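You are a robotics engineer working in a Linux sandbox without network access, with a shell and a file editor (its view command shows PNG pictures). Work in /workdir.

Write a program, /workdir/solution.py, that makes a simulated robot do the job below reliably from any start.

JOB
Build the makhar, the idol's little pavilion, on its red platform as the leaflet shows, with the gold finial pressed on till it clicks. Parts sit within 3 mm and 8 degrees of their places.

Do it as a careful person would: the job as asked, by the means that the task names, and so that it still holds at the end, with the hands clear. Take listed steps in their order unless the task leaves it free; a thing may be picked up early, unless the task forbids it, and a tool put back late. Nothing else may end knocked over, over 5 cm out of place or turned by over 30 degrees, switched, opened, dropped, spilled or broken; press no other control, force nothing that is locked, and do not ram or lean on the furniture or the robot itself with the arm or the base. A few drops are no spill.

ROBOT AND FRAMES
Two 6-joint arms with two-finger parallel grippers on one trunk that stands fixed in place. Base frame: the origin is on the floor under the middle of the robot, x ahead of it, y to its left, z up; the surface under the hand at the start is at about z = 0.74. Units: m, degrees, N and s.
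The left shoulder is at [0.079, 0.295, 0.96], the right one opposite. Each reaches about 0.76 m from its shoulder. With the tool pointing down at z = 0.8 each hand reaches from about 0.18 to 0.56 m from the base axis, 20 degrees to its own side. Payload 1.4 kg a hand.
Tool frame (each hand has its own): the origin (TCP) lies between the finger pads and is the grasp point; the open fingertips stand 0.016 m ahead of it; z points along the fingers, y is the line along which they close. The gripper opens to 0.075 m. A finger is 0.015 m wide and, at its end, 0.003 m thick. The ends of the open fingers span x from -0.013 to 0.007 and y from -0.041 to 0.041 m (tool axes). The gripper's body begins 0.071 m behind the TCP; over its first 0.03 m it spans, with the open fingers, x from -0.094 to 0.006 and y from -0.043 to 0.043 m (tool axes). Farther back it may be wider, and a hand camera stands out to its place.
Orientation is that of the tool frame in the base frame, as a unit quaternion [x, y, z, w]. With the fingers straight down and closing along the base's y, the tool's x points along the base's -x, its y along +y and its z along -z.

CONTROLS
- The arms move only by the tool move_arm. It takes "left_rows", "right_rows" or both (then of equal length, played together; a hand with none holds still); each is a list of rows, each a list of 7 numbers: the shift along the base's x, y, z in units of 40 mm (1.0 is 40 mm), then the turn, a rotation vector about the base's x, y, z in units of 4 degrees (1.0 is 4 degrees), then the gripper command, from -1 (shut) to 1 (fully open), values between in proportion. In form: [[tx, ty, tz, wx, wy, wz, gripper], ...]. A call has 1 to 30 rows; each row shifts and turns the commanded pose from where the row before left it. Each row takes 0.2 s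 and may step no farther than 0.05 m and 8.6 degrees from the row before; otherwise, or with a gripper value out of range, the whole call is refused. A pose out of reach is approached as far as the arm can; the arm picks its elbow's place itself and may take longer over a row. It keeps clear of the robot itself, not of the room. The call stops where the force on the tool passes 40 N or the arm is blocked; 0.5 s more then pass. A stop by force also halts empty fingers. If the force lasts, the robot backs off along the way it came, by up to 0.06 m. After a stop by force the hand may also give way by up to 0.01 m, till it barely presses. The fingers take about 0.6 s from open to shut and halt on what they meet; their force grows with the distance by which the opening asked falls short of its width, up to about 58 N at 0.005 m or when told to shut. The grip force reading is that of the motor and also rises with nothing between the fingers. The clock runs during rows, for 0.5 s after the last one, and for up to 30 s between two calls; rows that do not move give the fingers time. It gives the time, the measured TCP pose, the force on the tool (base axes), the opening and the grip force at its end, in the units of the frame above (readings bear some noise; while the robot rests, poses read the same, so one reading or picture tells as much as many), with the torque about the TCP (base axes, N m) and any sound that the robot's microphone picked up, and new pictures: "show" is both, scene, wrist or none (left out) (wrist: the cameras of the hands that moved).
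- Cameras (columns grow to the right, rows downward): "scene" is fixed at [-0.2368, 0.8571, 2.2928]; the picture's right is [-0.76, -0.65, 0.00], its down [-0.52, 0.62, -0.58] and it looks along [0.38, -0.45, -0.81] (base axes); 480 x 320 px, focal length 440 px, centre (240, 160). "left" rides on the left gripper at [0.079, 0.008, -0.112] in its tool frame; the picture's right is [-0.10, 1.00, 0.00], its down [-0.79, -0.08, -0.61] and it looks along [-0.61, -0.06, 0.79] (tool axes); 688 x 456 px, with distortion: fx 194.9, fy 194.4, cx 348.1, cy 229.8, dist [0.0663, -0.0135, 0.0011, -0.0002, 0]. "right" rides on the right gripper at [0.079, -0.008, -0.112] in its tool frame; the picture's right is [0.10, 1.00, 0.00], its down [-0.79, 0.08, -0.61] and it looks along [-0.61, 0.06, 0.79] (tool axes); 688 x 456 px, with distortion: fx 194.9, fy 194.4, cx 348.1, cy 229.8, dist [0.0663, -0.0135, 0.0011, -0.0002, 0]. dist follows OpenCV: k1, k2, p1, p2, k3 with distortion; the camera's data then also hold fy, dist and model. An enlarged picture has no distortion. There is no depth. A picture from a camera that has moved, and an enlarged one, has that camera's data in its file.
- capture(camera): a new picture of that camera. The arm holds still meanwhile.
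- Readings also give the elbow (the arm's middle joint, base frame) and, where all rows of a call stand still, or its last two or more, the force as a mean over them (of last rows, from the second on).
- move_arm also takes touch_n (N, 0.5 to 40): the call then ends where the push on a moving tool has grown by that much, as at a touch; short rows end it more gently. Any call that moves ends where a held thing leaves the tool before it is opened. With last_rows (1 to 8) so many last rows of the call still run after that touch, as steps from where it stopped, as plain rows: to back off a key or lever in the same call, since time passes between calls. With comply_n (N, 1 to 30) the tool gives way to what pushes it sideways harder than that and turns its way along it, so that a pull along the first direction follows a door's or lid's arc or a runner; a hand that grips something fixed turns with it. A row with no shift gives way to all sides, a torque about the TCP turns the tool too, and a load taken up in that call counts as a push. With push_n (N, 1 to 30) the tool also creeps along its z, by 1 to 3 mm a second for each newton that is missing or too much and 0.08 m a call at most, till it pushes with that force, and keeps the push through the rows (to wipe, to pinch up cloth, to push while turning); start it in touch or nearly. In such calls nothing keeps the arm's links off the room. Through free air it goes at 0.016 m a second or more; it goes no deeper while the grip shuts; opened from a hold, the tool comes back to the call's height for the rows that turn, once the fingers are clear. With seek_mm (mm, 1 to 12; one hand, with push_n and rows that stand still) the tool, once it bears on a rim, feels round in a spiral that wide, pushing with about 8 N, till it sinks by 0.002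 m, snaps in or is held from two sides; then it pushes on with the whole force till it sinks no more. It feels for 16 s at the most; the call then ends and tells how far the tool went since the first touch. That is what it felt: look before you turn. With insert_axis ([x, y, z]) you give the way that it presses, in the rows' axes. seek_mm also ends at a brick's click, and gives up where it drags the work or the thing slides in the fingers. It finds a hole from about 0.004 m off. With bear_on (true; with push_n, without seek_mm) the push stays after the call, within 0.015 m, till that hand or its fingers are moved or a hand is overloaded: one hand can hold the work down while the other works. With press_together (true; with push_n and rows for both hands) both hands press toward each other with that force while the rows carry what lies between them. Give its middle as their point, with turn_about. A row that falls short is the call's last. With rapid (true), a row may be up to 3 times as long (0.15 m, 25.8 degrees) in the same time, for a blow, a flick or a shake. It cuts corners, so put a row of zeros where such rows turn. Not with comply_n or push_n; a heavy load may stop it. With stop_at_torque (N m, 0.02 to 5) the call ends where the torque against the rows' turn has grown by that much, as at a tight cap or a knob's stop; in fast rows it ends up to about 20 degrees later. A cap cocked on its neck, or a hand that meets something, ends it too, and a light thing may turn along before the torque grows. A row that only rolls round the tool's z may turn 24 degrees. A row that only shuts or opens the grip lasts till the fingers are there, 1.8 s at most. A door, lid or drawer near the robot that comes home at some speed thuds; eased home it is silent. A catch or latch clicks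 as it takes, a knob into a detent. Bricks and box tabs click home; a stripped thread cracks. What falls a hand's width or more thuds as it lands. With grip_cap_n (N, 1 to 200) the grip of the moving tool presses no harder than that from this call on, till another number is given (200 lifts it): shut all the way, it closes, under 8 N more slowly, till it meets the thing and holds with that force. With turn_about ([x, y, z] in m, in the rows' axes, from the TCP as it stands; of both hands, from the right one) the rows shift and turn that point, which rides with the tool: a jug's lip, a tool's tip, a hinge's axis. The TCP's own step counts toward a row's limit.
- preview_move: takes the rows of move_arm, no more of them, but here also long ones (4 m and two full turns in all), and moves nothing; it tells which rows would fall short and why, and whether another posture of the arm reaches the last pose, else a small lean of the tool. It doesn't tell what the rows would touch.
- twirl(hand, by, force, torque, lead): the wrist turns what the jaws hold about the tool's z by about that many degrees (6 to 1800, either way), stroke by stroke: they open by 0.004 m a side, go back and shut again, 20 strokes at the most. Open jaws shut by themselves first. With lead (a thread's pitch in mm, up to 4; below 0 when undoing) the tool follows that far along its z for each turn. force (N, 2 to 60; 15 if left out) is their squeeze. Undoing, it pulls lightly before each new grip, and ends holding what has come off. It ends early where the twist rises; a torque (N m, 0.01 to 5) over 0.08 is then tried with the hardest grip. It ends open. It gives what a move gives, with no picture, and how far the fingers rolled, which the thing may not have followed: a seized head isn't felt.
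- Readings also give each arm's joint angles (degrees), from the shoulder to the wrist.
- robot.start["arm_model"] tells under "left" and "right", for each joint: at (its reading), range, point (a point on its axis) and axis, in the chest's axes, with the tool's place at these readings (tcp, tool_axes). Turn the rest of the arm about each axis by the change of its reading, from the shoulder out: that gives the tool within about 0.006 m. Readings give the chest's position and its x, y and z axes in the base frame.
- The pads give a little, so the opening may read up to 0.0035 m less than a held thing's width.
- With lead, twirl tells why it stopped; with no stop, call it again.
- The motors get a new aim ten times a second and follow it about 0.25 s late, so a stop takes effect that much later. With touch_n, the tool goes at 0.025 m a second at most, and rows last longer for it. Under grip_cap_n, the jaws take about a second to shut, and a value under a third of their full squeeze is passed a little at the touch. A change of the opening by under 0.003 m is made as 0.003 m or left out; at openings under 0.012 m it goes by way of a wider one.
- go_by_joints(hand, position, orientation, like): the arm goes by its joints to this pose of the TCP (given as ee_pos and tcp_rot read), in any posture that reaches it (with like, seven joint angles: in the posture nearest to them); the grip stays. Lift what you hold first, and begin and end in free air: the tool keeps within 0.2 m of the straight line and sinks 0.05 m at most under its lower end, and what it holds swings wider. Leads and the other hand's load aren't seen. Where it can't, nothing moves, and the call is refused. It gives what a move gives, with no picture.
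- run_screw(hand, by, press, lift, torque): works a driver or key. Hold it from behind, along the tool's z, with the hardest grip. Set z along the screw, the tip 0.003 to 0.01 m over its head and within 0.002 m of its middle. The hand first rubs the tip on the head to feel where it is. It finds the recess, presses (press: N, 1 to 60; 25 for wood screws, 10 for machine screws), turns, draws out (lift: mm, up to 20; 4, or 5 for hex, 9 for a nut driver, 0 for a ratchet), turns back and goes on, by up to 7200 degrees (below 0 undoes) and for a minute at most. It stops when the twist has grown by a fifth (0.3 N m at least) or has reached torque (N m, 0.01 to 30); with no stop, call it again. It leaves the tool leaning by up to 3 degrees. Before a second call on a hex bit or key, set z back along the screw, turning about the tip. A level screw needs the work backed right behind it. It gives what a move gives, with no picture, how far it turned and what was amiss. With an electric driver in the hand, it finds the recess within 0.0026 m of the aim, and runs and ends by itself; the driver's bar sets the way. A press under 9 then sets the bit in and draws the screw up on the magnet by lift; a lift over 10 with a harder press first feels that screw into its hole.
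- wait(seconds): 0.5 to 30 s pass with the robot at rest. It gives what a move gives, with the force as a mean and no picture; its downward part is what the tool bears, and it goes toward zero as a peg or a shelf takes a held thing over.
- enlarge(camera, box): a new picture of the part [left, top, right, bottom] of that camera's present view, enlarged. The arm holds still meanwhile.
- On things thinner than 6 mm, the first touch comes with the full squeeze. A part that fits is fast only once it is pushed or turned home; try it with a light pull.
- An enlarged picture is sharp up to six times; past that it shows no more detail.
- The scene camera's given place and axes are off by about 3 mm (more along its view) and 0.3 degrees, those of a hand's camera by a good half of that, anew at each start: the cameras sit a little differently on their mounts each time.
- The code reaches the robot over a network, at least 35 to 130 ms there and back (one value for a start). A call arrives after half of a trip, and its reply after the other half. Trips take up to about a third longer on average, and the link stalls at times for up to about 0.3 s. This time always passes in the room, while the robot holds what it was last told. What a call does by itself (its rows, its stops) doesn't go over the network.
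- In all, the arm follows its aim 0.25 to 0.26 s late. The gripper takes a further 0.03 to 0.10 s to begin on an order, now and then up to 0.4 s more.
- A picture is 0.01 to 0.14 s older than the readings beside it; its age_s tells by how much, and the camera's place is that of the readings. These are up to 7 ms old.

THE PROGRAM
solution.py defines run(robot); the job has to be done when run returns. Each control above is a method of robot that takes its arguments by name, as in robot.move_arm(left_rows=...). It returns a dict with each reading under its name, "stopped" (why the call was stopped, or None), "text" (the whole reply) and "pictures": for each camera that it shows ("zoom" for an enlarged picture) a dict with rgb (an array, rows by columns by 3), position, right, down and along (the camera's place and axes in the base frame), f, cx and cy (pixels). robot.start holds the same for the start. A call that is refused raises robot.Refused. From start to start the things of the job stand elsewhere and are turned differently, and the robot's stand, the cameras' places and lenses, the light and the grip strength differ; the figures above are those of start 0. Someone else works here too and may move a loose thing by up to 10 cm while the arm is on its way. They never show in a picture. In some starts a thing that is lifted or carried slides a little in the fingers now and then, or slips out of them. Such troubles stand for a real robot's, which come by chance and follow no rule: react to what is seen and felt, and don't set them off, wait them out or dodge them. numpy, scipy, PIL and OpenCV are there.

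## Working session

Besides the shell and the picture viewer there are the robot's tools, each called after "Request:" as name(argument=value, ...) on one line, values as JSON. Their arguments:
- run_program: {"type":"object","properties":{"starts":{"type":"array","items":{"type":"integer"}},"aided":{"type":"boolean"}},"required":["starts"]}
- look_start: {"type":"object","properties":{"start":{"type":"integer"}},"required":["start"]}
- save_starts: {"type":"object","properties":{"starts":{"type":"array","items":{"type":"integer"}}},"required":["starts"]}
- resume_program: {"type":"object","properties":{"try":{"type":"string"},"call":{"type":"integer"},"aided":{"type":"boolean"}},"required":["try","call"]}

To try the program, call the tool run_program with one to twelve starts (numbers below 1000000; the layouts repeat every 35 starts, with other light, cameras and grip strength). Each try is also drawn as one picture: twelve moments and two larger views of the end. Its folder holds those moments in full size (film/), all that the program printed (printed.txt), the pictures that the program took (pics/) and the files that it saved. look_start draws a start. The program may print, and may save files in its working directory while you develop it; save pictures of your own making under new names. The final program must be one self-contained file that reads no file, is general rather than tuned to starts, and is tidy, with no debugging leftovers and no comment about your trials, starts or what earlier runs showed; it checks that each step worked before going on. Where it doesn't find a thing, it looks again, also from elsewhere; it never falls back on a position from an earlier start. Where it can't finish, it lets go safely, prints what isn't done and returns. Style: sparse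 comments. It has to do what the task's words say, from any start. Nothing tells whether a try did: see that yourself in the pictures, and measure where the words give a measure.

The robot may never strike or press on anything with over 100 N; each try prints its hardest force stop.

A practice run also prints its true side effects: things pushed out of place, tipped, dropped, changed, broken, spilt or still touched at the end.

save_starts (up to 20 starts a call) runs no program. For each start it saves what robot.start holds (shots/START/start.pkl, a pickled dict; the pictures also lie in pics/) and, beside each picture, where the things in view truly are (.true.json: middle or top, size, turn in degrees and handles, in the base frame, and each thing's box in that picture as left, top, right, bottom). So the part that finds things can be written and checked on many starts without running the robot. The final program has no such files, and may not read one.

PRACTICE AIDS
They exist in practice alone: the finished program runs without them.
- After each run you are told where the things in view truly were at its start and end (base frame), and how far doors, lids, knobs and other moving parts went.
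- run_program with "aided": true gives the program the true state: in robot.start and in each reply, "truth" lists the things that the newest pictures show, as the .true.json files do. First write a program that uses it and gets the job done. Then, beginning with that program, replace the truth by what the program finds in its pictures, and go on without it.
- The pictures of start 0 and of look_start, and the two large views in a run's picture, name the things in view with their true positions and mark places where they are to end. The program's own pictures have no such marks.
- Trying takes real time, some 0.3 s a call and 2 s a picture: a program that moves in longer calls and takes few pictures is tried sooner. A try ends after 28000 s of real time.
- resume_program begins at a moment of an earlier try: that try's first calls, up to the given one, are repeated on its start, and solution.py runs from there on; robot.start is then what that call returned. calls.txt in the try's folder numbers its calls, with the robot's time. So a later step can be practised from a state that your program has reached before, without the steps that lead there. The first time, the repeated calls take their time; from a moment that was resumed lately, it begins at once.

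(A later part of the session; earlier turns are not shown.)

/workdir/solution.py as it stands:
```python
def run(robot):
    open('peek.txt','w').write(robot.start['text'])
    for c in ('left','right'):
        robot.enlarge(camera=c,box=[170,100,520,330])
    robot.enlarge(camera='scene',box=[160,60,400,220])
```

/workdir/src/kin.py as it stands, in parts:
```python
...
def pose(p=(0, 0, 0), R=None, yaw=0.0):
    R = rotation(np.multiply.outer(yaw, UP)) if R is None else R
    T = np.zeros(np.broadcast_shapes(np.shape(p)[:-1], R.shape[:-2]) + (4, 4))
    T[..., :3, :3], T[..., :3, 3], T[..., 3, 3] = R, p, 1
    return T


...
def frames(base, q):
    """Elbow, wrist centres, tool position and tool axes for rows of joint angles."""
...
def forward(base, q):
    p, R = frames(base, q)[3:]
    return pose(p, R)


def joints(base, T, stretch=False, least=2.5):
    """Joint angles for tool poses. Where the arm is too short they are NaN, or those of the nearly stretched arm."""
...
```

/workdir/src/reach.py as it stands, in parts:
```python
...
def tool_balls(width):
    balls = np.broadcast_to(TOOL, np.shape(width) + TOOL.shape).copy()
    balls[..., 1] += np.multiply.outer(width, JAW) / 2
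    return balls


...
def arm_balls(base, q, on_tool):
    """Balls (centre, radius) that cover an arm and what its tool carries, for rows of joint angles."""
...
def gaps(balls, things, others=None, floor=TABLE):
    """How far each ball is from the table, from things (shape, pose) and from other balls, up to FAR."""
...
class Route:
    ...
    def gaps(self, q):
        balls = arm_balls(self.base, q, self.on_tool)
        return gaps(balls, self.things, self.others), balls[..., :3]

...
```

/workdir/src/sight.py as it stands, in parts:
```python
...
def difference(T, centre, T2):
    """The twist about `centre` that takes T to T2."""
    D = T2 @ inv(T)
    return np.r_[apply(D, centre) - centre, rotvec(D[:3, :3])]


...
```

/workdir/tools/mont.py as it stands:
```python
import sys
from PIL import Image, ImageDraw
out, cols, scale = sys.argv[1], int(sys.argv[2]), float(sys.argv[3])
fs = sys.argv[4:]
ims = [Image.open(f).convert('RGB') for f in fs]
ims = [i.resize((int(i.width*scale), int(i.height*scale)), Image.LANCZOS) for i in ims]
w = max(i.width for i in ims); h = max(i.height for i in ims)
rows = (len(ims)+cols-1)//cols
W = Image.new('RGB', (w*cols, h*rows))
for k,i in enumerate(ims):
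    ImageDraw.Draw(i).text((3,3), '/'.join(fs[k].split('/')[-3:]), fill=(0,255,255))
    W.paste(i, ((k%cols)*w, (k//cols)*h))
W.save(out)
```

```bash
cd /workdir && python tools/mont.py /tmp/c.png 2 1.0 runs/040_start202/pics/{312,313,314}_zoom.png runs/040_start202/film/11_237s.png
```

```text
(no output)
```

View /tmp/c.png

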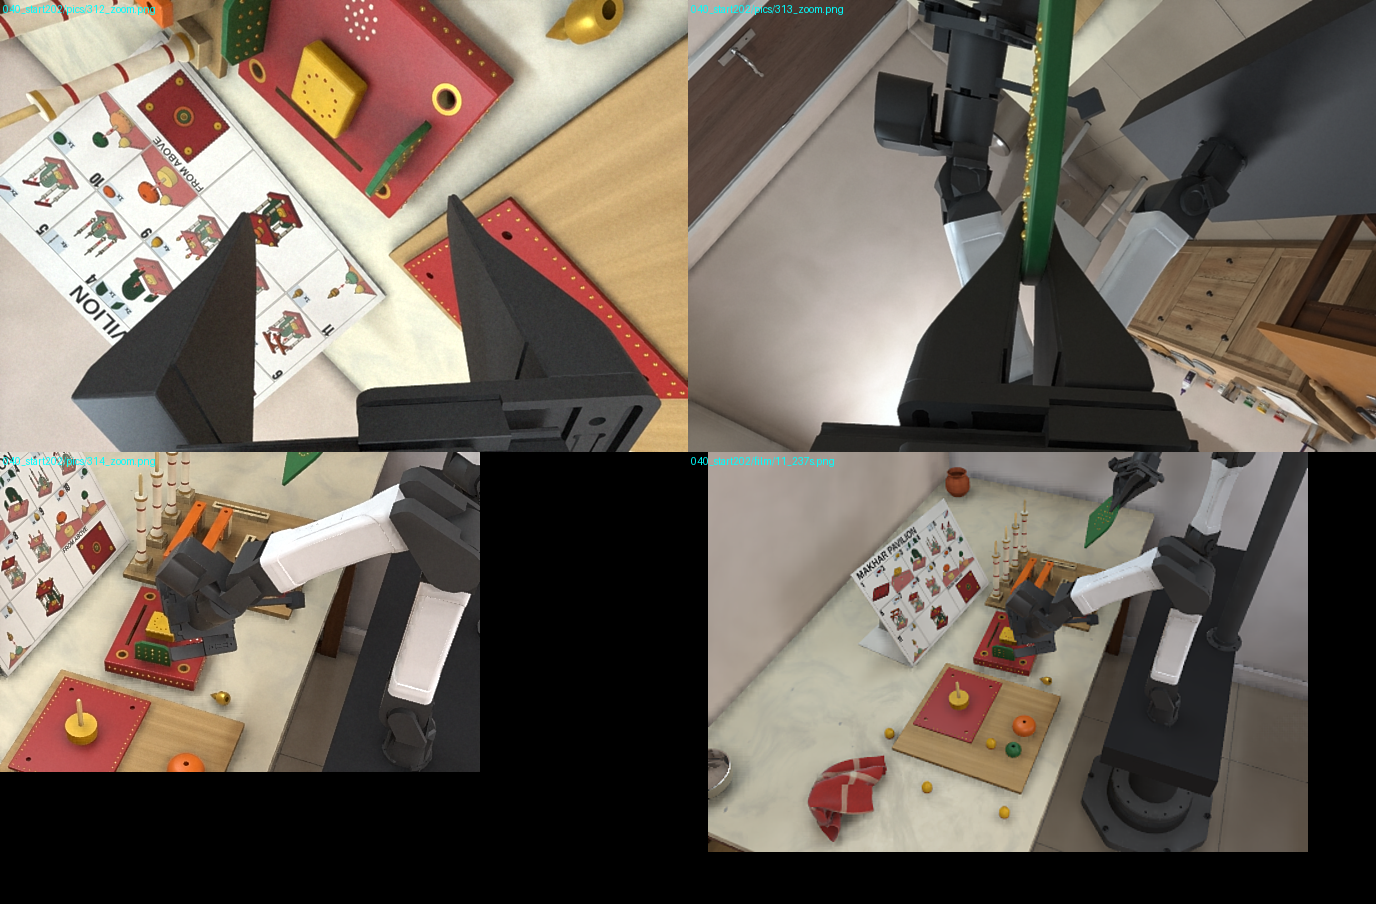

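```bash
cd /workdir && cat > /tmp/g.py <<'E'
from reach import *
np.set_printoptions(precision=3,suppress=True,linewidth=160)
Tr=pose([0.2805, 0.0123, 1.184],Rotation.from_quat([0.782, -0.427, -0.135, -0.434]).as_matrix())
Tl=pose([0.393, 0.2041, 0.9216],Rotation.from_quat([-0.309, 0.889, -0.296, 0.163]).as_matrix())
qr=joints(BASE['right'],Tr); ql=joints(BASE['left'],Tl)
print(deg(qr),deg(ql))
print([f for f in frames(BASE['right'],qr)[:4]])
br=arm_balls(BASE['right'],qr,tool_balls(0.005)); bl=arm_balls(BASE['left'],ql,tool_balls(0.075))
d=norm(br[:,None,:3]-bl[None,:,:3],axis=-1)-br[:,None,3]-bl[None,:,3]
print('arm-arm',d.min())
print('min x',(br[:,0]-br[:,3])[:-3].min())
def J(b,q):
    T=forward(b,q); return np.stack([difference(T,T[:3,3],forward(b,q+1e-5*e))/1e-5 for e in np.eye(6)],1)
j=J(BASE['right'],qr)
print(np.linalg.inv(j.T)[:3])
print(norm(np.linalg.inv(j.T)[:3],axis=0))
j=J(BASE['left'],ql);print(norm(np.linalg.inv(j.T)[:3],axis=0))
E
PYTHONPATH=exp:src:$PYTHONPATH python /tmp/g.py; for n in 306 307 308 309 310 311 312 313 314 315 316 317 318 319 320; do [ -f runs/039_start202/pics/${n}_zoom.json ] && echo $n $(cat runs/039_start202/pics/${n}_zoom.json | tr -d '\n ' | cut -c1-260); done; ls runs/039_start202/pics | awk -F_ '$1>=291 && $1<=330' | grep png | tr '\n' ' '
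```

```text
[ 50.581  -6.089  78.343  57.155  22.386 -61.461] [  0.669   0.076 128.494  20.206 -25.534 -44.909]
[array([ 0.055, -0.306,  1.223]), array([ 0.191, -0.14 ,  1.354]), array([ 0.228, -0.096,  1.307]), array([0.28 , 0.012, 1.184])]
arm-arm 0.2134269936680127
min x 0.06435520946682555
[[-2.924  2.494 -2.373  0.643  2.259 -2.008]
 [ 2.403  2.578 -2.076 -1.131 -1.857  1.65 ]
 [ 0.     2.192 -6.555  4.364 -0.     0.   ]]
[3.785 4.204 7.274 4.553 2.924 2.599]
[3.476 4.178 4.63  4.668 1.802 3.294]
316 {"position":[0.2414,0.2224,1.1334],"right":[0.7977,0.2214,0.561],"down":[-0.5735,-0.009,0.8191],"along":[0.1864,-0.9751,0.1199],"f":520.3,"cx":350.3,"cy":371.5,"age_s":0.049}
319 {"position":[0.2632,0.1936,1.114],"right":[0.7938,0.2326,0.562],"down":[-0.5775,-0.0015,0.8163],"along":[0.1907,-0.9726,0.1332],"f":478.6,"cx":350.8,"cy":307.5,"age_s":0.03}
291_zoom.png 302_zoom.png 303_zoom.png 304_zoom.png 305_zoom.png 316_zoom.png 319_zoom.png 327_zoom.png 
```

```bash
cd /workdir && cat src/job.py
```

```text
from plans import *


def drawn_back(T, distance=FAR):
    return shifted(T, -distance * T[:3, 2])


def aligned(shape, T, like):
    """The pose T, turned by the symmetry that brings it nearest to `like`."""
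    if shape.round:
        x = like[:3, 0] @ T[:3, :3]
        return T @ pose(yaw=np.arctan2(x[1], x[0]))
    turned = T @ symmetries(shape)
    return turned[(turned[:, :3, :3] * like[:3, :3]).sum((1, 2)).argmax()]


def offset(shape, T, wanted):
    """How far a pose is from the wanted one, in mm and degrees."""
    d = difference(wanted, wanted[:3, 3], aligned(shape, T, wanted))
    return np.array([norm(d[:3]) / MM, deg(norm(d[3:]))])


class Builder:
    def __init__(self, robot):
        self.world = World()
        self.arms = Arms(robot, self.world)
        self.eyes, self.planner = Eyes(self.arms), Planner(self.world)
        self.hands = list(self.world.hands.values())
        self.goals = [Goal(name, at, *rest) for name, places, *rest in STEPS for at in places]
        self.spots = []  # where the platform stood when its reach was checked

    @property
    def platform(self):
        for body in self.world.named("platform"):
            return body
        raise Trouble("the platform wasn't found")

    @property
    def clicked(self):
        """Whether the catch was heard to take, and not to let go since."""
        return any(sound in self.arms.heard.split("pop")[-1] for sound in ("snap", "click"))

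    def goals_for(self, name):
        return [goal for goal in self.goals if goal.name == name]

    def guides(self, goal):
        """The bodies that a part goes on to, and where it meets them in the platform's frame."""
        if goal.local[2, 3] < 0.1:
            return [(self.platform, np.zeros(3))]
        if goal.local[2, 3] > 0.22:
            return [(g.part, g.local[:3, 3]) for g in self.goals_for("roof")]
        return [(g.part, g.local[:3, 3]) for g in self.goals_for("pillar")
                if (abs(apply(inv(goal.local), g.local[:3, 3])) < SHAPES[goal.name].hi)[:2].all()]

    def seat(self, goal):
        """Where a part belongs, given how its pins really stand."""
        T, height = self.platform.T, goal.local[2, 3] + goal.depth
        lean = [apply(body.T, (height - foot[2]) * UP) - apply(T, [*foot[:2], height]) for body, foot in self.guides(goal)]
        return shifted(T @ goal.local, np.mean(lean, 0) * [1, 1, 0])

    def sits(self, part, goal):
        return not part.misses and (offset(part.shape, part.T, self.seat(goal)) < (3 + goal.proud / MM, 7)).all()

    def pick(self, part, move):
        hand, arms, world = self.world.hands[move.hand], self.arms, self.world
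        grasp, giver = inv(move.T) @ move.tool, part.parent if part.parent in self.hands else None

        def target():
            return aligned(part.shape, part.T, move.T) @ grasp

        note("PICK", part.name, hand.name, move.site.kind, move.tool[:3, 3], "lean %.0f" % deg(np.arccos(-move.tool[2, 2])), "grasp", grasp[:3, 3] / MM, grasp[:3, 2])  # dev
        hand.jaw = arms.roomy(hand, target(), part, move.opening)
        arms.go(hand, drawn_back(target(), max(FAR, arms.stand_off(hand, target(), part))), target())
        try:
            for k, distance in enumerate((0.018, 0, 0)):
                if k == 2 and arms.miss(hand, target()).max() < 0.004:
                    break
                if self.eyes.look(hand, part) is False and not giver:
                    raise Trouble(f"the {part.name} isn't where it was")
                if part.parent is None:
                    world.rest(part)
                if not giver and (offset(part.shape, part.T, move.T) > (9, 15)).any():
                    raise Trouble(f"the {part.name} has moved")
                if k == 1:
                    arms.settle(hand, drawn_back(target(), 0.018), (2.5, 3), tries=2)
                arms.step(hand, drawn_back(target(), distance))
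            if arms.miss(hand, target()).max() < 0.008:
                arms.settle(hand, target(), (1.3, 1.5), tries=3)
                arms.settle(hand, target(), (3, 3), tries=1)
            if arms.miss(hand, target()).max() > 0.004:
                raise Trouble(f"the fingers don't get round the {part.name}")
            arms.grip(hand, 0)
            note("WIDTH %.1f for %.1f" % (hand.width / MM, move.width / MM))  # dev
            if not -0.005 < hand.width - move.width < 0.003 or hand.width < 0.003:
                raise Trouble(f"the grip on the {part.name} failed")
        except Trouble:
            world.shake(part, 2)
            hand.drag = np.zeros(6)
            self.back_off(hand, part, move.opening)
            raise
        T = aligned(part.shape, part.T, move.T)
        world.clamp(part, hand, apply(T, move.contact), T[:3, :3] @ move.axis)
        if giver:
            giver.load = None
            self.back_off(giver, part, giver.width + 0.014)
        elif move.site.rise:
            arms.slide(hand, shifted(hand.T, move.site.rise * UP))
        world.shake(part, 0.7)
        self.eyes.look(hand, part)
        note("HELD", offset(part.shape, part.local, inv(grasp)), "width %.1f" % (hand.width / MM))  # dev
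        if gaps(carry(tool_balls(hand.width), hand.T), [(part.shape, part.T)], floor=0).min() > 0.003:
            self.let_go(hand)
            raise Trouble(f"the {part.name} stayed behind")

    def back_off(self, hand, part, opening):
        self.arms.grip(hand, self.arms.roomy(hand, hand.T, part, opening))
        self.arms.slide(hand, drawn_back(hand.T, self.arms.stand_off(hand, hand.T, part)))

    def let_go(self, hand, parent=None):
        self.arms.relax(hand)
        part, hand.load = hand.load, None
        self.world.attach(part, parent)
        self.world.loosen(part, loose(1.5, 3))
        self.back_off(hand, part, hand.width + 0.014)

    def lower(self, hand, tool_at, height, forces=(2.5,)):
        """Goes down from a height till the part bears. Returns how far that was above the pose `tool_at(0)`."""
        def above():
            return hand.T[2, 3] - tool_at(0)[2, 3]

        while height > 0:
            height = min(above(), height - 0.016 if height > 0.021 else 0.004 if height > 0.009 else -0.001)
            self.arms.step(hand, tool_at(height), touching=True)
            for force in forces:
                if above() > max(height + 0.004 * (height > 0), 0.0006 * force - MM):
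                    self.arms.bear(hand, tool_at(above() - MM), force, 0.5)
            if above() > height + 0.005:
                break
        return above()

    def put_down(self, hand, move):
        part = hand.load

        def tool_at(height):
            return shifted(aligned(part.shape, move.T, move.tool @ part.local), height * UP) @ inv(part.local)

        note("DOWN", part.name, hand.name, move.T[:3, 3], move.T[:3, 2])  # dev
        self.arms.go(hand, tool_at(move.site.rise), move.tool, drawn_back(move.tool))
        self.world.shake(part, 0.5)
        for body in (self.platform, part):
            self.eyes.look(hand, body)
        self.lower(hand, tool_at, move.site.rise)
        self.let_go(hand)
        self.eyes.look(hand, part)
        self.world.rest(part)

    def post_observer(self, hand, bodies, tools, unlike=()):
        """Brings the other hand's camera to where it can watch this hand work at some poses."""
        observer, now = self.world.other(hand), hand.T
        hand.T = tools[0]
        swept = self.arms.balls(hand, np.array([*tools, now])) + [0, 0, 0, 0.009]
        T = self.eyes.viewpoint(observer, bodies, 30, [hand.camera[:3, 3], *unlike], keep_off=swept)[1]
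        hand.T = now
        note("OBSERVER", None if T is None else T[:3, 3])  # dev
        self.eyes.visit(observer, T)

    def watch(self, hand, bodies):
        for watcher in (hand, self.world.other(hand)):
            for body in bodies:
                self.eyes.look(watcher, body)
        if self.platform.doubtful:
            raise Trouble("the platform isn't where it was")

    def insert(self, hand, goal, move):
        part, arms, world = hand.load, self.arms, self.world
        guides, tried = [body for body, _ in self.guides(goal)], []

        def tool_at(height):
            T = aligned(part.shape, self.seat(goal), move.tool @ part.local)
            return shifted(T, height * self.platform.T[:3, 2]) @ inv(part.local)

        note("INSERT", part.name, hand.name, goal.local[:3, 3], "lean %.0f" % deg(np.arccos(-move.tool[2, 2])), deg(joints(hand.root, move.tool)))  # dev
        tools = [tool_at(goal.depth + 0.005), tool_at(goal.depth + 0.04), tool_at(0), drawn_back(tool_at(0))]
        self.post_observer(hand, [part] + guides, tools)
        if self.eyes.look(world.other(hand), self.platform) is False:
            raise Trouble("the platform isn't where it was")
        arms.go(hand, tool_at(goal.depth + 0.018))
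        for attempt in range(6):
            if attempt % 2 == 0:
                self.post_observer(hand, [part] + guides, tools, tried)
                tried.append(world.other(hand).camera[:3, 3])
            world.shake(part, 0.5)
            self.watch(hand, guides + [part])
            stretched = hand.joints_for(tool_at(goal.depth + 0.004), 2)[2] < rad(20)
            if stretched or part.misses > 1 or norm(rotvec(tool_at(0)[:3, :3].T @ move.tool[:3, :3])) > rad(8):
                raise Trouble(f"the {part.name} has shifted in the fingers")
            try:
                if self.enter(hand, goal, guides, tool_at):
                    break
            except Trouble:
                arms.slide(hand, tool_at(goal.depth + 0.01), touching=True)
                raise
            arms.slide(hand, tool_at(goal.depth + 0.004), touching=True)
        else:
            raise Trouble(f"the {part.name} won't go in")
        note("SEATED", difference(hand.T, part.T[:3, 3], tool_at(0)) * np.repeat([-1000, -57.3], 3))  # dev
        self.let_go(hand, self.platform)
        self.verify(hand, part, goal)

    def enter(self, hand, goal, guides, tool_at):
        """Lines the held part up over its place and lets it down. Returns whether it went all the way."""
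        part, arms = hand.load, self.arms
        ends = [way * 0.85 * part.shape.hi[0] * (not part.shape.round and part.name != "seat") * X for way in (-1, 1)]

        def above():
            return part.T[2, 3] - self.seat(goal)[2, 3]

        far = arms.miss(hand, tool_at(goal.depth + 0.004)).max() > 0.008
        arms.settle(hand, tool_at(goal.depth + 0.004), (goal.slack, 1.8), apply(part.local, ends))
        if far:
            self.watch(hand, guides[:2] + [part])
            arms.settle(hand, tool_at(goal.depth + 0.004), (goal.slack, 1.8), apply(part.local, ends))
        note("HOVER", difference(hand.T, part.T[:3, 3], tool_at(goal.depth)) * np.repeat([-1000, -57.3], 3), "sd", np.sqrt(np.diag(self.world.spread(part, guides[0], part.T[:3, 3])))[:3] / MM)  # dev
        if part.name == "finial":
            arms.heard = ""
        arms.step(hand, tool_at(goal.depth - 0.006), touching=True)
        for force in (1.5, 2, 2.5, 4) if len(guides) == 1 else (2, 2.5):
            if above() > goal.depth - 0.0045:
                back = np.clip((self.seat(goal) - part.T)[:3, 3] * [0.5, 0.5, 0], -MM, MM)
                arms.step(hand, shifted(tool_at(above() - MM), back), touching=True)
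            if above() > goal.depth - 0.0045:
                arms.bear(hand, tool_at(above() - MM), force, 0.6)
        note("ENTRY", difference(hand.T, part.T[:3, 3], tool_at(goal.depth)) * np.repeat([-1000, -57.3], 3))  # dev
        if above() < goal.depth - 0.0045:
            self.lower(hand, tool_at, above(), (2.5, 5))
        if above() >= 0.003 + goal.proud: note("BLOCKED %.1f of %.1f" % (above() / MM, goal.depth / MM))  # dev
        return above() < 0.003 + goal.proud

    def verify(self, hand, part, goal):
        """Checks that a part that was let go sits in its place, if need be from more sides."""
        goal.part, part.placed = None, False
        self.watch(hand, [self.platform, part])
        for _ in range(2):
            if not self.sits(part, goal):
                self.world.shake(part, 1.5)
                watcher = self.eyes.approach(part, 25)
                for body in dict.fromkeys([self.platform, *dict(self.guides(goal)), part]):
                    self.eyes.look(watcher, body)
        note("PLACED", part.name, offset(part.shape, part.local, goal.local), difference(goal.local, goal.local[:3, 3], aligned(part.shape, part.local, goal.local)) * np.repeat([1000, 57.3], 3), part.misses)  # dev
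        if not self.sits(part, goal) and not (goal.proud and self.clicked):
            raise Trouble(f"the {part.name} doesn't sit right")
        goal.part, part.placed = part, True

    def press(self, goal):
        """Takes a new hold of the finial and presses it down, harder and harder, till it clicks."""
        part, move = goal.part, self.planner.pressing(goal.part)
        if move is None:
            raise Trouble(f"the {goal.name} is out of reach")
        hand = self.world.hands[move.hand]

        def home():
            return aligned(part.shape, self.seat(goal), part.T) @ inv(part.local)

        hand.shunned.append(move.tool)
        self.pick(part, move)
        try:
            for force in range(6, 34, 3):
                self.arms.bear(hand, home(), force)
                if self.clicked or self.arms.miss(hand, home())[0] > 0.008:
                    break
            for force in (0.5 * force, 2):
                self.arms.bear(hand, home(), force)
        finally:
            note("CLICK", self.clicked)  # dev
            self.let_go(hand, self.platform)
        self.verify(hand, part, goal)

    def straighten(self, goal):
        """Nudges a panel upright that leans in its slot."""
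        panel, arms = goal.part, self.arms
        for attempt in range(5):
            self.eyes.confirm(self.eyes.approach(panel, 50), [self.platform, panel])
            sides = symmetries(panel.shape)
            leans = deg((self.seat(goal) @ sides)[:, :3, 1] @ panel.T[:3, 2])
            note("LEAN %.1f" % leans[0], "foot %.1f" % ((inv(self.seat(goal)) @ panel.T)[1, 3] / MM), panel.misses)  # dev
            if not self.sits(panel, goal):
                self.verify(self.hands[0], panel, goal)
                continue
            move = leans.max() > 1.2 + 0.25 * attempt and self.planner.nudging(panel, self.seat(goal) @ sides[leans.argmax()])
            if not move:
                return
            self.checkpoint("nudge")  # dev
            hand = self.world.hands[move.hand]

            def beside(distance):
                return self.seat(goal) @ sides[leans.argmax()] @ pose(distance * Y) @ inv(move.T) @ move.tool

            hand.jaw = 0
            arms.go(hand, drawn_back(beside(0.02)), move.tool)
            self.watch(hand, [self.platform, panel])
            arms.slide(hand, beside(0.02))
            arms.settle(hand, beside(0.014), (2, 1.5), tries=3)
            for _ in range(3):
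                if gaps(carry(tool_balls(0.0), hand.T), [(panel.shape, self.seat(goal))]).min() > 0.0017:
                    arms.step(hand, beside(0.0005), pace=0.0005)
            arms.step(hand, beside(0.02), touching=True, pace=0.004)
            arms.slide(hand, drawn_back(hand.T, arms.stand_off(hand, hand.T, panel)))

    def make_room(self):
        """Slides the platform a few centimetres, by its peg or the seat on it, if a part couldn't be reached otherwise."""
        platform, arms, seat = self.platform, self.arms, self.goals[0].part
        if self.spots and norm(platform.centre - self.spots[-1]) < 0.012:
            return
        self.spots.append(platform.centre)
        leg = self.planner.towing([goal for goal in self.goals if not goal.part], platform, seat or platform, self.spots[0])
        note("REHEARSE", [(g.name[:3], round(float(c), 1)) for g, c in self.planner.now.items() if c > 2], leg and (leg[1].T - leg[0].T)[:3, 3])  # dev
        if leg is None:
            return
        hand, shift, handle = self.world.hands[leg[0].hand], (leg[1].T - leg[0].T)[:3, 3], seat or platform
        on_platform = inv(platform.T) @ handle.T
        arms.park(self.world.other(hand))
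        self.goals[0].part, handle.placed = None, False
        try:
            self.pick(handle, leg[0])
            target = shifted(hand.T, shift)
            for force in range(2, 11):
                way = (target - hand.T)[:3, 3] * [1, 1, 0]
                if way @ unit(shift) > 0.002:
                    arms.bear(hand, shifted(target, -unit(way) * max(norm(way) - 0.045, 0)), force, way=unit(way))
        finally:
            if hand.load:
                with suppress(Trouble):
                    self.let_go(hand)
            T = handle.T @ inv(on_platform)
            self.world.put(platform, pose([*T[:2, 3], TABLE], yaw=np.arctan2(T[1, 0], T[0, 0])), loose([5, 5, 0.2], [0.1, 0.1, 4]))
        self.eyes.look(hand, platform)
        self.eyes.confirm(self.eyes.approach(platform), {platform, handle})
        self.spots.append(platform.centre)

    def roll_clear(self, name):
        """Rolls parts that lie too close to an edge for a finger away from it, between the open fingertips."""
        for part in [b for b in self.world.named(name) if b.parent is None and not b.misses]:
            move = self.planner.rolling(part)
            if move:
                hand = self.world.hands[move.hand]
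                hand.jaw = move.opening
                hand.shunned.append(move.tool)
                note("ROLL", name, hand.name, self.planner.roomier(part) / MM, move.tool[:3, 3], move.tool[:3, 2], (move.T - part.T)[2, 3] / MM)  # dev
                self.arms.go(hand, drawn_back(move.tool), move.tool)
                before = part.centre
                if self.eyes.look(hand, part) and norm(part.centre - before) < 0.009:
                    self.arms.slide(hand, shifted(move.tool, part.centre - before))
                    self.arms.settle(hand, shifted(move.tool, part.centre - before), (2, 1.5), tries=3)
                    shift = self.planner.roomier(part)
                    self.arms.slide(hand, shifted(move.tool, part.centre - before + shift + 0.0035 * unit(shift)), touching=True)
                    self.world.put(part, shifted(part.T, shift), loose([4, 4, 1], [5, 5, 15]))
                    self.back_off(hand, part, move.opening)
                    self.eyes.inspect(part)

    def checkpoint(self, *words):  # dev
        pass  # dev

    def advance(self, goal, patience):
        """Takes the next step towards filling a goal."""
        target = self.planner.target(goal, self.platform.T)
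        hand = next((h for h in self.hands if h.load), None)
        if hand:
            part = hand.load
            move = self.planner.aside(hand) if part.misses > 1 else self.planner.from_hand(hand, target, patience)
        else:
            parts = [b for b in self.world.named(goal.name) if not b.placed and not b.misses]
            parts = [b for b in parts if self.platform in self.world.under(b.centre)] or parts
            for part in parts:
                if self.sits(part, goal):
                    self.world.attach(part, self.platform)
                    return self.verify(self.eyes.approach(part, 25), part, goal)
            plans = [(*self.planner.from_rest(part, target), part) for part in parts]
            _, move, part = min(plans, key=lambda plan: plan[0], default=(0, None, None))
            note("PLAN", goal.name, [round(float(p[0]), 1) for p in plans])  # dev
        if move is None:
            if not hand:
                self.roll_clear(goal.name)
            raise Trouble(f"no {goal.name} can be brought to its place")
        try:
            if not hand:
                self.pick(part, move)
            elif move.site.kind == "air":
                self.arms.go(hand, move.site.giver[1])
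                self.pick(part, move)
            elif move.site.kind == "table":
                self.put_down(hand, move)
            else:
                self.insert(hand, goal, move)
        except Trouble:
            self.world.hands[move.hand].shunned.append(move.tool)
            raise

    def recover(self, name):
        """Brings what is known up to date after a step has failed."""
        world = self.world
        for hand in filter(self.arms.slipped, self.hands):
            part, hand.held = hand.load, hand.width
            part.misses, part.views = 2, []
            if hand.width < 0.003:
                fall = apply(part.T, part.shape.corners)[:, 2].min() - world.ground(part.centre, part)
                places = [T for T in map(self.seat, self.goals_for(part.name)) if norm((T - part.T)[:2, 3]) < 0.015]
                world.put(part, places[0] if places else shifted(part.T, -fall * UP), loose(5, 5))
                part.hits, part.misses, hand.load = 0, 1, None
        for hand in self.hands:
            hand.astray |= abs(hand.drag).max() > rad(1.5)
            if hand.load and hand.load.misses > 1:
                self.eyes.relocate(hand.load)
        for _ in range(2):
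            for body in world.named("platform", name):
                if (body.misses or body.hits < 2) and not body.doubtful and not body.placed:
                    self.eyes.look(self.eyes.approach(body), body)
            self.eyes.take_stock("platform", name)

    def attempt(self, name, action, *arguments):
        try:
            action(*arguments)
        except Trouble as trouble:
            note("TROUBLE", trouble)  # dev
            self.recover(name)

    def fill(self, goal):
        if goal.part is None: self.checkpoint(goal.name)  # dev
        for hand in self.hands:
            hand.shunned = []
        for k in range(12):
            if k > 2 and goal.part is None and all(b.placed for b in self.world.named(goal.name)):
                raise Trouble(f"the {goal.name} wasn't found")
            self.planner.ease = 0.003 * ramp(k, 1, 7)
            if goal.part is None:
                self.attempt(goal.name, self.advance, goal, 0.4 * k)
            elif goal.proud and not self.clicked:
                self.attempt(goal.name, self.press, goal)
            else:
                return
        raise Trouble(f"the {goal.name} " + ("didn't click" if goal.part else "couldn't be put in place"))

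    def build(self):
        if not self.world.bodies: self.eyes.take_stock(*KIT)  # dev
        # final: self.eyes.take_stock(*KIT)
        order, racked = [step[0] for step in STEPS], [place[0] for place in RACK_PLACES]
        self.goals.sort(key=lambda g: (order.index(g.name), (self.platform.T @ g.local)[:2, 3] @ [-1, -0.3 if g.name in racked else 0.3]))
        if not self.goals[0].part: self.checkpoint("room")  # dev
        self.attempt("platform", self.make_room)
        self.attempt("finial", self.roll_clear, "finial")
        for name in order:
            if all(g.part for g in self.goals_for(name)) and name != "finial": continue  # dev
            self.attempt("platform", self.make_room)
            for goal in self.goals_for("seat") + self.goals_for(name):
                self.fill(goal)
            for panel in self.goals_for("back panel") * (name in ("back panel", "pillar", "beam", "finial")):
                self.attempt(panel.name, self.straighten, panel)
                self.fill(panel)
        for goal in self.astray():
            if goal.name not in ("seat", "corner dome", "finial"):
                raise Trouble(f"the {goal.name} no longer sits right")
            self.recover(goal.name)
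            self.fill(goal)
        self.fill(self.goals[-1])

    def astray(self):
        """Looks the finished pavilion over till each part was seen. Returns the goals whose parts are no longer in place."""
        unseen = self.goals
        for elevation in (30, 15, 40, 20, 30):
            if unseen:
                hand = self.eyes.approach(unseen[len(unseen) // 2].part, elevation, 0.27)
                self.eyes.look(hand, self.platform)
                seen = [goal for goal in unseen if self.eyes.look(hand, goal.part)]
                unseen = [goal for goal in unseen if goal not in seen or not self.sits(goal.part, goal)]
                note("FINAL", [(g.name, g.part.misses, offset(g.part.shape, g.part.T, self.seat(g))) for g in unseen])  # dev
        lost = [goal for goal in unseen if not self.sits(goal.part, goal)]
        for goal in lost:
            goal.part.placed, goal.part = False, None
        return lost

    def set_down(self, hand):
        """Lets the held part down just where it is."""
        start = hand.T
        height = (carry(self.arms.on_tool(hand), start) @ [0, 0, 1, -1]).min() - TABLE
        with suppress(Trouble):
            self.lower(hand, lambda above: shifted(start, (above - height) * UP), height)
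        self.let_go(hand)

    def leave(self):
        """Puts down what is still held and takes the hands away."""
        self.planner.ease = 0.003
        for last in (False, False, False, True):
            for hand in self.hands:
                hand.load = None if hand.width < 0.003 else hand.load
                with suppress(Trouble):
                    move = hand.load and not last and self.planner.aside(hand)
                    if move:
                        hand.shunned.append(move.tool)
                        self.put_down(hand, move)
                    elif hand.load:
                        self.eyes.visit(hand, self.arms.rest_pose(hand))
                        self.set_down(hand)
                    self.arms.park(hand)

    def run(self):
        try:
            self.build()
            print("Finished: every part is in its place and the finial clicked.")
        except Exception as trouble:
            print(f"Not finished: {trouble}. Not in place: {[goal.name for goal in self.goals if not goal.part]}")
            import traceback; note("GAVE UP" if isinstance(trouble, Trouble) else "CRASH " + traceback.format_exc())  # dev
        self.leave()


def run(robot):
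    Builder(robot).run()
```

Request:
resume_program(try="039_start202", call=277)

```text
start 202: the program ran to its end; ended at 230 s after 3 calls; force stops 1, the hardest at 40 N; side effects: makhar panel is still touched; picture: runs/041_start202/film.png
truly, at the start (base frame, m): red platform middle [0.497, 0.108, 0.759], turned -86.0 degrees; yellow seat middle [0.353, 0.29, 0.761], turned -90.0 degrees; green back panel middle [0.483, -0.285, 0.812], turned 0.0 degrees; green railing middle [0.438, -0.075, 0.779], turned -90.0 degrees; green railing middle [0.438, -0.175, 0.779], turned -90.0 degrees; cream pillar middle [0.61, -0.295, 0.859], turned -90.0 degrees; cream pillar middle [0.61, -0.215, 0.859], turned -90.0 degrees; cream pillar middle [0.61, -0.135, 0.859], turned -90.0 degrees; cream pillar middle [0.61, -0.055, 0.859], turned -90.0 degrees; red beam middle [0.334, -0.125, 0.766], turned -90.0 degrees; orange arch middle [0.493, -0.13, 0.783], turned -90.0 degrees; red beam middle [0.388, -0.125, 0.766], turned -90.0 degrees; orange arch middle [0.549, -0.13, 0.783], turned -90.0 degrees; red roof middle [0.543, 0.365, 0.794], turned -90.0 degrees; yellow corner dome middle [0.511, 0.608, 0.756], turned -179.0 degrees; yellow corner dome middle [0.418, 0.454, 0.768], turned 24.0 degrees
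truly, at the end (base frame, m): red platform middle [0.497, 0.108, 0.759], turned -86.0 degrees; yellow seat middle [0.502, 0.109, 0.777], turned -176.0 degrees; green back panel middle [0.546, 0.107, 0.828], turned 94.0 degrees; green railing middle [0.492, 0.186, 0.783], turned 4.0 degrees; green railing middle [0.503, 0.03, 0.783], turned 4.0 degrees; cream pillar middle [0.61, -0.295, 0.859], turned -90.0 degrees; cream pillar middle [0.61, -0.215, 0.859], turned -90.0 degrees; cream pillar middle [0.61, -0.135, 0.859], turned -90.0 degrees; cream pillar middle [0.61, -0.055, 0.859], turned -90.0 degrees; red beam middle [0.334, -0.125, 0.766], turned -90.0 degrees; orange arch middle [0.493, -0.13, 0.783], turned -90.0 degrees; red beam middle [0.388, -0.125, 0.766], turned -90.0 degrees; orange arch middle [0.549, -0.13, 0.783], turned -90.0 degrees; red roof middle [0.543, 0.365, 0.794], turned -90.0 degrees; yellow corner dome middle [0.511, 0.608, 0.756], turned -179.0 degrees; yellow corner dome middle [0.418, 0.454, 0.768], turned 24.0 degrees
```

```bash
cd /workdir && cat runs/041_start202/peek.txt; python tools/mont.py /tmp/c.png 3 0.66 runs/039_start202/pics/{302,303,304,305}_zoom.png runs/041_start202/pics/*_zoom.png runs/041_start202/film/11*
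```

```text
time_s: 230.2
left_ee_pos: [0.3929, 0.2039, 0.9216]
left_tcp_rot: [-0.309, 0.889, -0.296, 0.163]
left_ft_force: [-1.0, 0.2, 0.1]
left_torque: [0.01, -0.01, -0.02]
left_width: 0.075
left_finger_force: 0.0
left_joint angles: [-0.6, 0.1, 0.0, 128.6, 20.2, 64.5, 44.9]
left_elbow: [0.0802, 0.3, 1.224]
right_ee_pos: [0.5515, 0.1187, 0.882]
right_tcp_rot: [0.64, -0.569, -0.36, -0.371]
right_ft_force: [8.0, 3.4, -1.0]
right_torque: [-0.02, 0.04, 0.0]
right_width: 0.0052
right_finger_force: 56.1
right_joint angles: [30.6, 73.1, 0.0, 26.8, 38.2, 38.7, -45.3]
right_elbow: [0.295, -0.1611, 1.0371]
right joints allow a turn about the tool's z of: [0.0, -70.0]
chest position: [0.0001, -0.0, 0.96]
chest axes: [[1.0, 0.0, 0.0], [0.0, 1.0, 0.0], [0.0, 0.0, 1.0]]
stops so far: 1, the hardest at 40 N
stopped in row 3 (right hand): the force on the tool passed its limit at 40 N (the readings are from after the stop); the commanded pose is now the measured one
```

View /tmp/c.png

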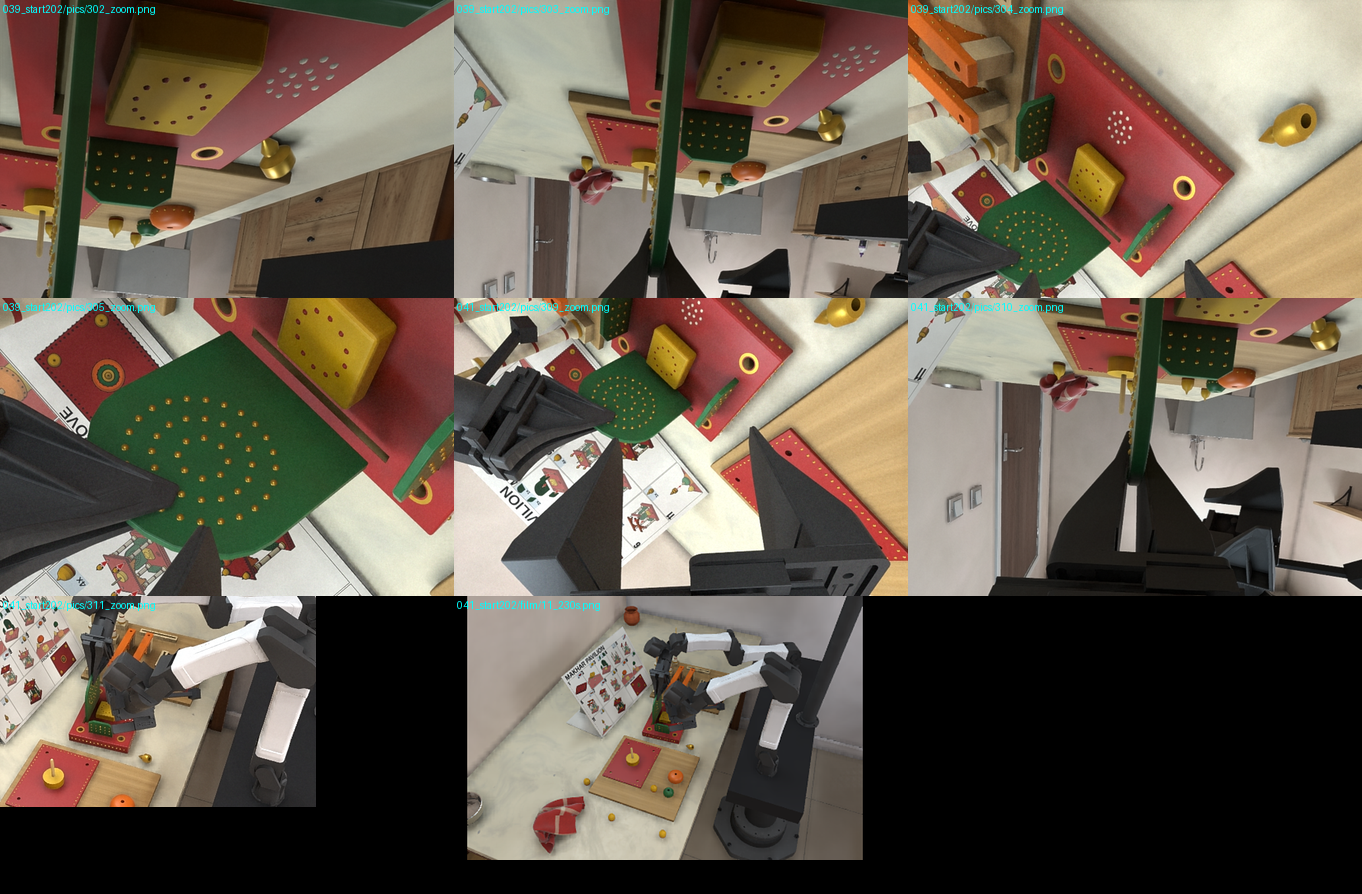

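```bash
cd /workdir && cat > /tmp/g.py <<'E'
from plans import *
np.set_printoptions(precision=3,suppress=True,linewidth=160)
Tr=pose([0.5515, 0.1187, 0.882],Rotation.from_quat([0.64, -0.569, -0.36, -0.371]).as_matrix())
qr=joints(BASE['right'],Tr)
print(deg(qr))
def J(b,q):
    T=forward(b,q); return np.stack([difference(T,T[:3,3],forward(b,q+1e-5*e))/1e-5 for e in np.eye(6)],1)
j=J(BASE['right'],qr)
print('N per Nm',norm(np.linalg.inv(j.T)[:3],axis=0))
s=SHAPES['back panel']; print(s.lo,s.hi,TABLE,DECK, 'foot above deck mm',(0.828-(s.hi[2]-s.lo[2])/2-TABLE)/MM-DECK)
br=arm_balls(BASE['right'],qr,tool_balls(0.005))
p=SHAPES['pillar']; print(p.lo,p.hi)
th=[(p,pose([0.61,y,0.859-(p.hi[2]+p.lo[2])/2])) for y in (-.295,-.215,-.135,-.055)]
print('gap to pillars',gaps(br,th).min())
Tl=pose([0.393, 0.2041, 0.9216],Rotation.from_quat([-0.309, 0.889, -0.296, 0.163]).as_matrix())
bl=arm_balls(BASE['left'],joints(BASE['left'],Tl),tool_balls(0.075))
print('arm-arm',(norm(br[:,None,:3]-bl[None,:,:3],axis=-1)-br[:,None,3]-bl[None,:,3]).min())
E
PYTHONPATH=exp:src:$PYTHONPATH python /tmp/g.py
```

```text
[ 30.545  73.138  26.753  38.34   51.348 -45.39 ]
N per Nm [ 1.743 16.924 34.436 17.983  1.161  2.082]
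[-0.054 -0.003  0.   ] [0.054 0.003 0.12 ] 0.74 28 foot above deck mm 2.4868995751603507e-14
[-0.013 -0.012 -0.017] [0.013 0.012 0.195]
gap to pillars 0.015571214414579041
arm-arm 0.1216792866435389
```

Request:
resume_program(try="039_start208", call=960)

```text
start 208: the program ran to its end; ended at 936 s after 3 calls; force stops 0; side effects: none; picture: runs/042_start208/film.png
truly, at the start (base frame, m): red platform middle [0.461, 0.013, 0.759], turned 77.0 degrees; yellow seat middle [0.403, 0.19, 0.761], turned -90.0 degrees; green back panel middle [0.533, -0.385, 0.812], turned 0.0 degrees; green railing middle [0.488, -0.175, 0.779], turned -90.0 degrees; green railing middle [0.488, -0.275, 0.779], turned -90.0 degrees; cream pillar middle [0.66, -0.395, 0.859], turned -90.0 degrees; cream pillar middle [0.66, -0.315, 0.859], turned -90.0 degrees; cream pillar middle [0.66, -0.235, 0.859], turned -90.0 degrees; cream pillar middle [0.66, -0.155, 0.859], turned -90.0 degrees; red beam middle [0.384, -0.225, 0.766], turned -90.0 degrees; orange arch middle [0.543, -0.23, 0.783], turned -90.0 degrees; red beam middle [0.438, -0.225, 0.766], turned -90.0 degrees; orange arch middle [0.599, -0.23, 0.783], turned -90.0 degrees; red roof middle [0.593, 0.265, 0.794], turned -90.0 degrees; yellow corner dome middle [0.475, 0.467, 0.756], turned -120.0 degrees; yellow corner dome middle [0.359, 0.491, 0.756], turned -161.0 degrees
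truly, at the end (base frame, m): red platform middle [0.461, 0.013, 0.759], turned 77.0 degrees; yellow seat middle [0.456, 0.014, 0.777], turned -103.0 degrees; green back panel middle [0.407, 0.025, 0.816], turned 77.0 degrees; green railing middle [0.443, -0.063, 0.783], turned 167.0 degrees; green railing middle [0.477, 0.089, 0.783], turned -13.0 degrees; cream pillar middle [0.424, 0.101, 0.857], turned -72.0 degrees; cream pillar middle [0.497, -0.075, 0.857], turned -57.0 degrees; cream pillar middle [0.39, -0.051, 0.857], turned -14.0 degrees; cream pillar middle [0.531, 0.077, 0.857], turned -43.0 degrees; red beam middle [0.444, -0.063, 0.924], turned 167.0 degrees; orange arch middle [0.515, 0.002, 0.915], turned -103.0 degrees; red beam middle [0.478, 0.089, 0.924], turned -13.0 degrees; orange arch middle [0.407, 0.025, 0.915], turned -103.0 degrees; red roof middle [0.46, 0.014, 0.984], turned -103.0 degrees; yellow corner dome middle [0.424, 0.101, 0.964], turned -139.0 degrees; yellow corner dome middle [0.39, -0.051, 0.964], turned -60.0 degrees
```

```bash
cd /workdir; sed -n 935,990p runs/039_start208/calls.txt | tr '\n' ';'; cat runs/042_start208/peek.txt; ls runs/042_start208/pics
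```

```text
935 908.7 s move_arm;936 908.8 s enlarge;937 909.0 s enlarge;938 909.1 s enlarge;939 910.3 s move_arm;940 911.3 s move_arm;941 912.3 s move_arm;942 913.1 s move_arm;943 914.3 s move_arm;944 915.7 s move_arm;945 917.1 s move_arm;946 917.2 s enlarge;947 917.3 s enlarge;948 917.4 s enlarge;949 917.9 s preview_move;950 923.7 s move_arm;951 923.8 s enlarge;952 925.4 s move_arm;953 925.5 s enlarge;954 926.7 s move_arm;955 928.1 s move_arm;956 929.1 s move_arm;957 930.1 s move_arm;958 931.8 s move_arm;959 933.0 s move_arm;960 935.4 s move_arm;961 935.6 s preview_move;962 938.2 s move_arm;963 939.0 s go_by_joints;964 939.1 s enlarge;965 939.2 s enlarge;966 939.3 s enlarge;967 940.3 s enlarge;968 940.7 s preview_move;969 942.7 s move_arm;970 942.8 s enlarge;971 943.1 s preview_move;972 947.8 s move_arm;973 947.8 s enlarge;974 949.5 s move_arm;975 949.6 s enlarge;976 950.6 s move_arm;977 951.8 s move_arm;978 952.8 s move_arm;979 953.8 s move_arm;980 955.0 s move_arm;981 956.2 s move_arm;982 957.6 s move_arm;983 957.7 s enlarge;984 958.0 s preview_move;985 961.0 s move_arm;986 961.8 s go_by_joints;987 961.9 s enlarge;988 962.2 s preview_move;989 967.2 s move_arm;990 967.3 s enlarge;time_s: 935.4
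left_ee_pos: [0.4083, 0.2849, 0.8062]
left_tcp_rot: [0.461, 0.821, -0.16, 0.297]
left_ft_force: [-0.1, 0.0, 0.2]
left_torque: [0.0, 0.02, -0.01]
left_width: 0.0
left_finger_force: 39.8
left_joint angles: [-8.2, 19.6, 0.0, 128.4, 13.6, 54.6, -61.0]
left_elbow: [0.1669, 0.316, 1.2091]
right_ee_pos: [0.2917, 0.0301, 1.0712]
right_tcp_rot: [-0.272, 0.886, -0.031, 0.375]
right_ft_force: [1.2, -0.4, -0.8]
right_torque: [0.01, -0.01, -0.02]
right_width: 0.075
right_finger_force: 0.1
right_joint angles: [66.4, 12.4, 0.0, 76.4, 61.4, 124.4, 22.8]
right_elbow: [0.0908, -0.2299, 1.218]
left joints allow a turn about the tool's z of: [50.0, -190.0]
chest position: [-0.0001, -0.0001, 0.96]
chest axes: [[1.0, 0.0, 0.0], [0.0, 1.0, 0.0], [0.0, 0.0, 1.0]]
stopped in row 3 (left hand): the held thing left the tool; the commanded pose is now the measured one1018_zoom.json
1018_zoom.png
1019_zoom.json
1019_zoom.png
1020_zoom.json
1020_zoom.png
```

```bash
cd /workdir && cp keep/solution038.py solution.py && python tools/lint.py; python tools/mont.py /tmp/c.png 3 0.66 $(ls runs/039_start208/pics/*.png | awk -F/ '{split($4,a,"_"); if (a[1]>=1005 && a[1]<=1045) print}' | head -8) runs/042_start208/pics/1018_zoom.png
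```

```text
unused globals []
unused methods []
unread attributes []
defined twice []
long [] suspicious []
```

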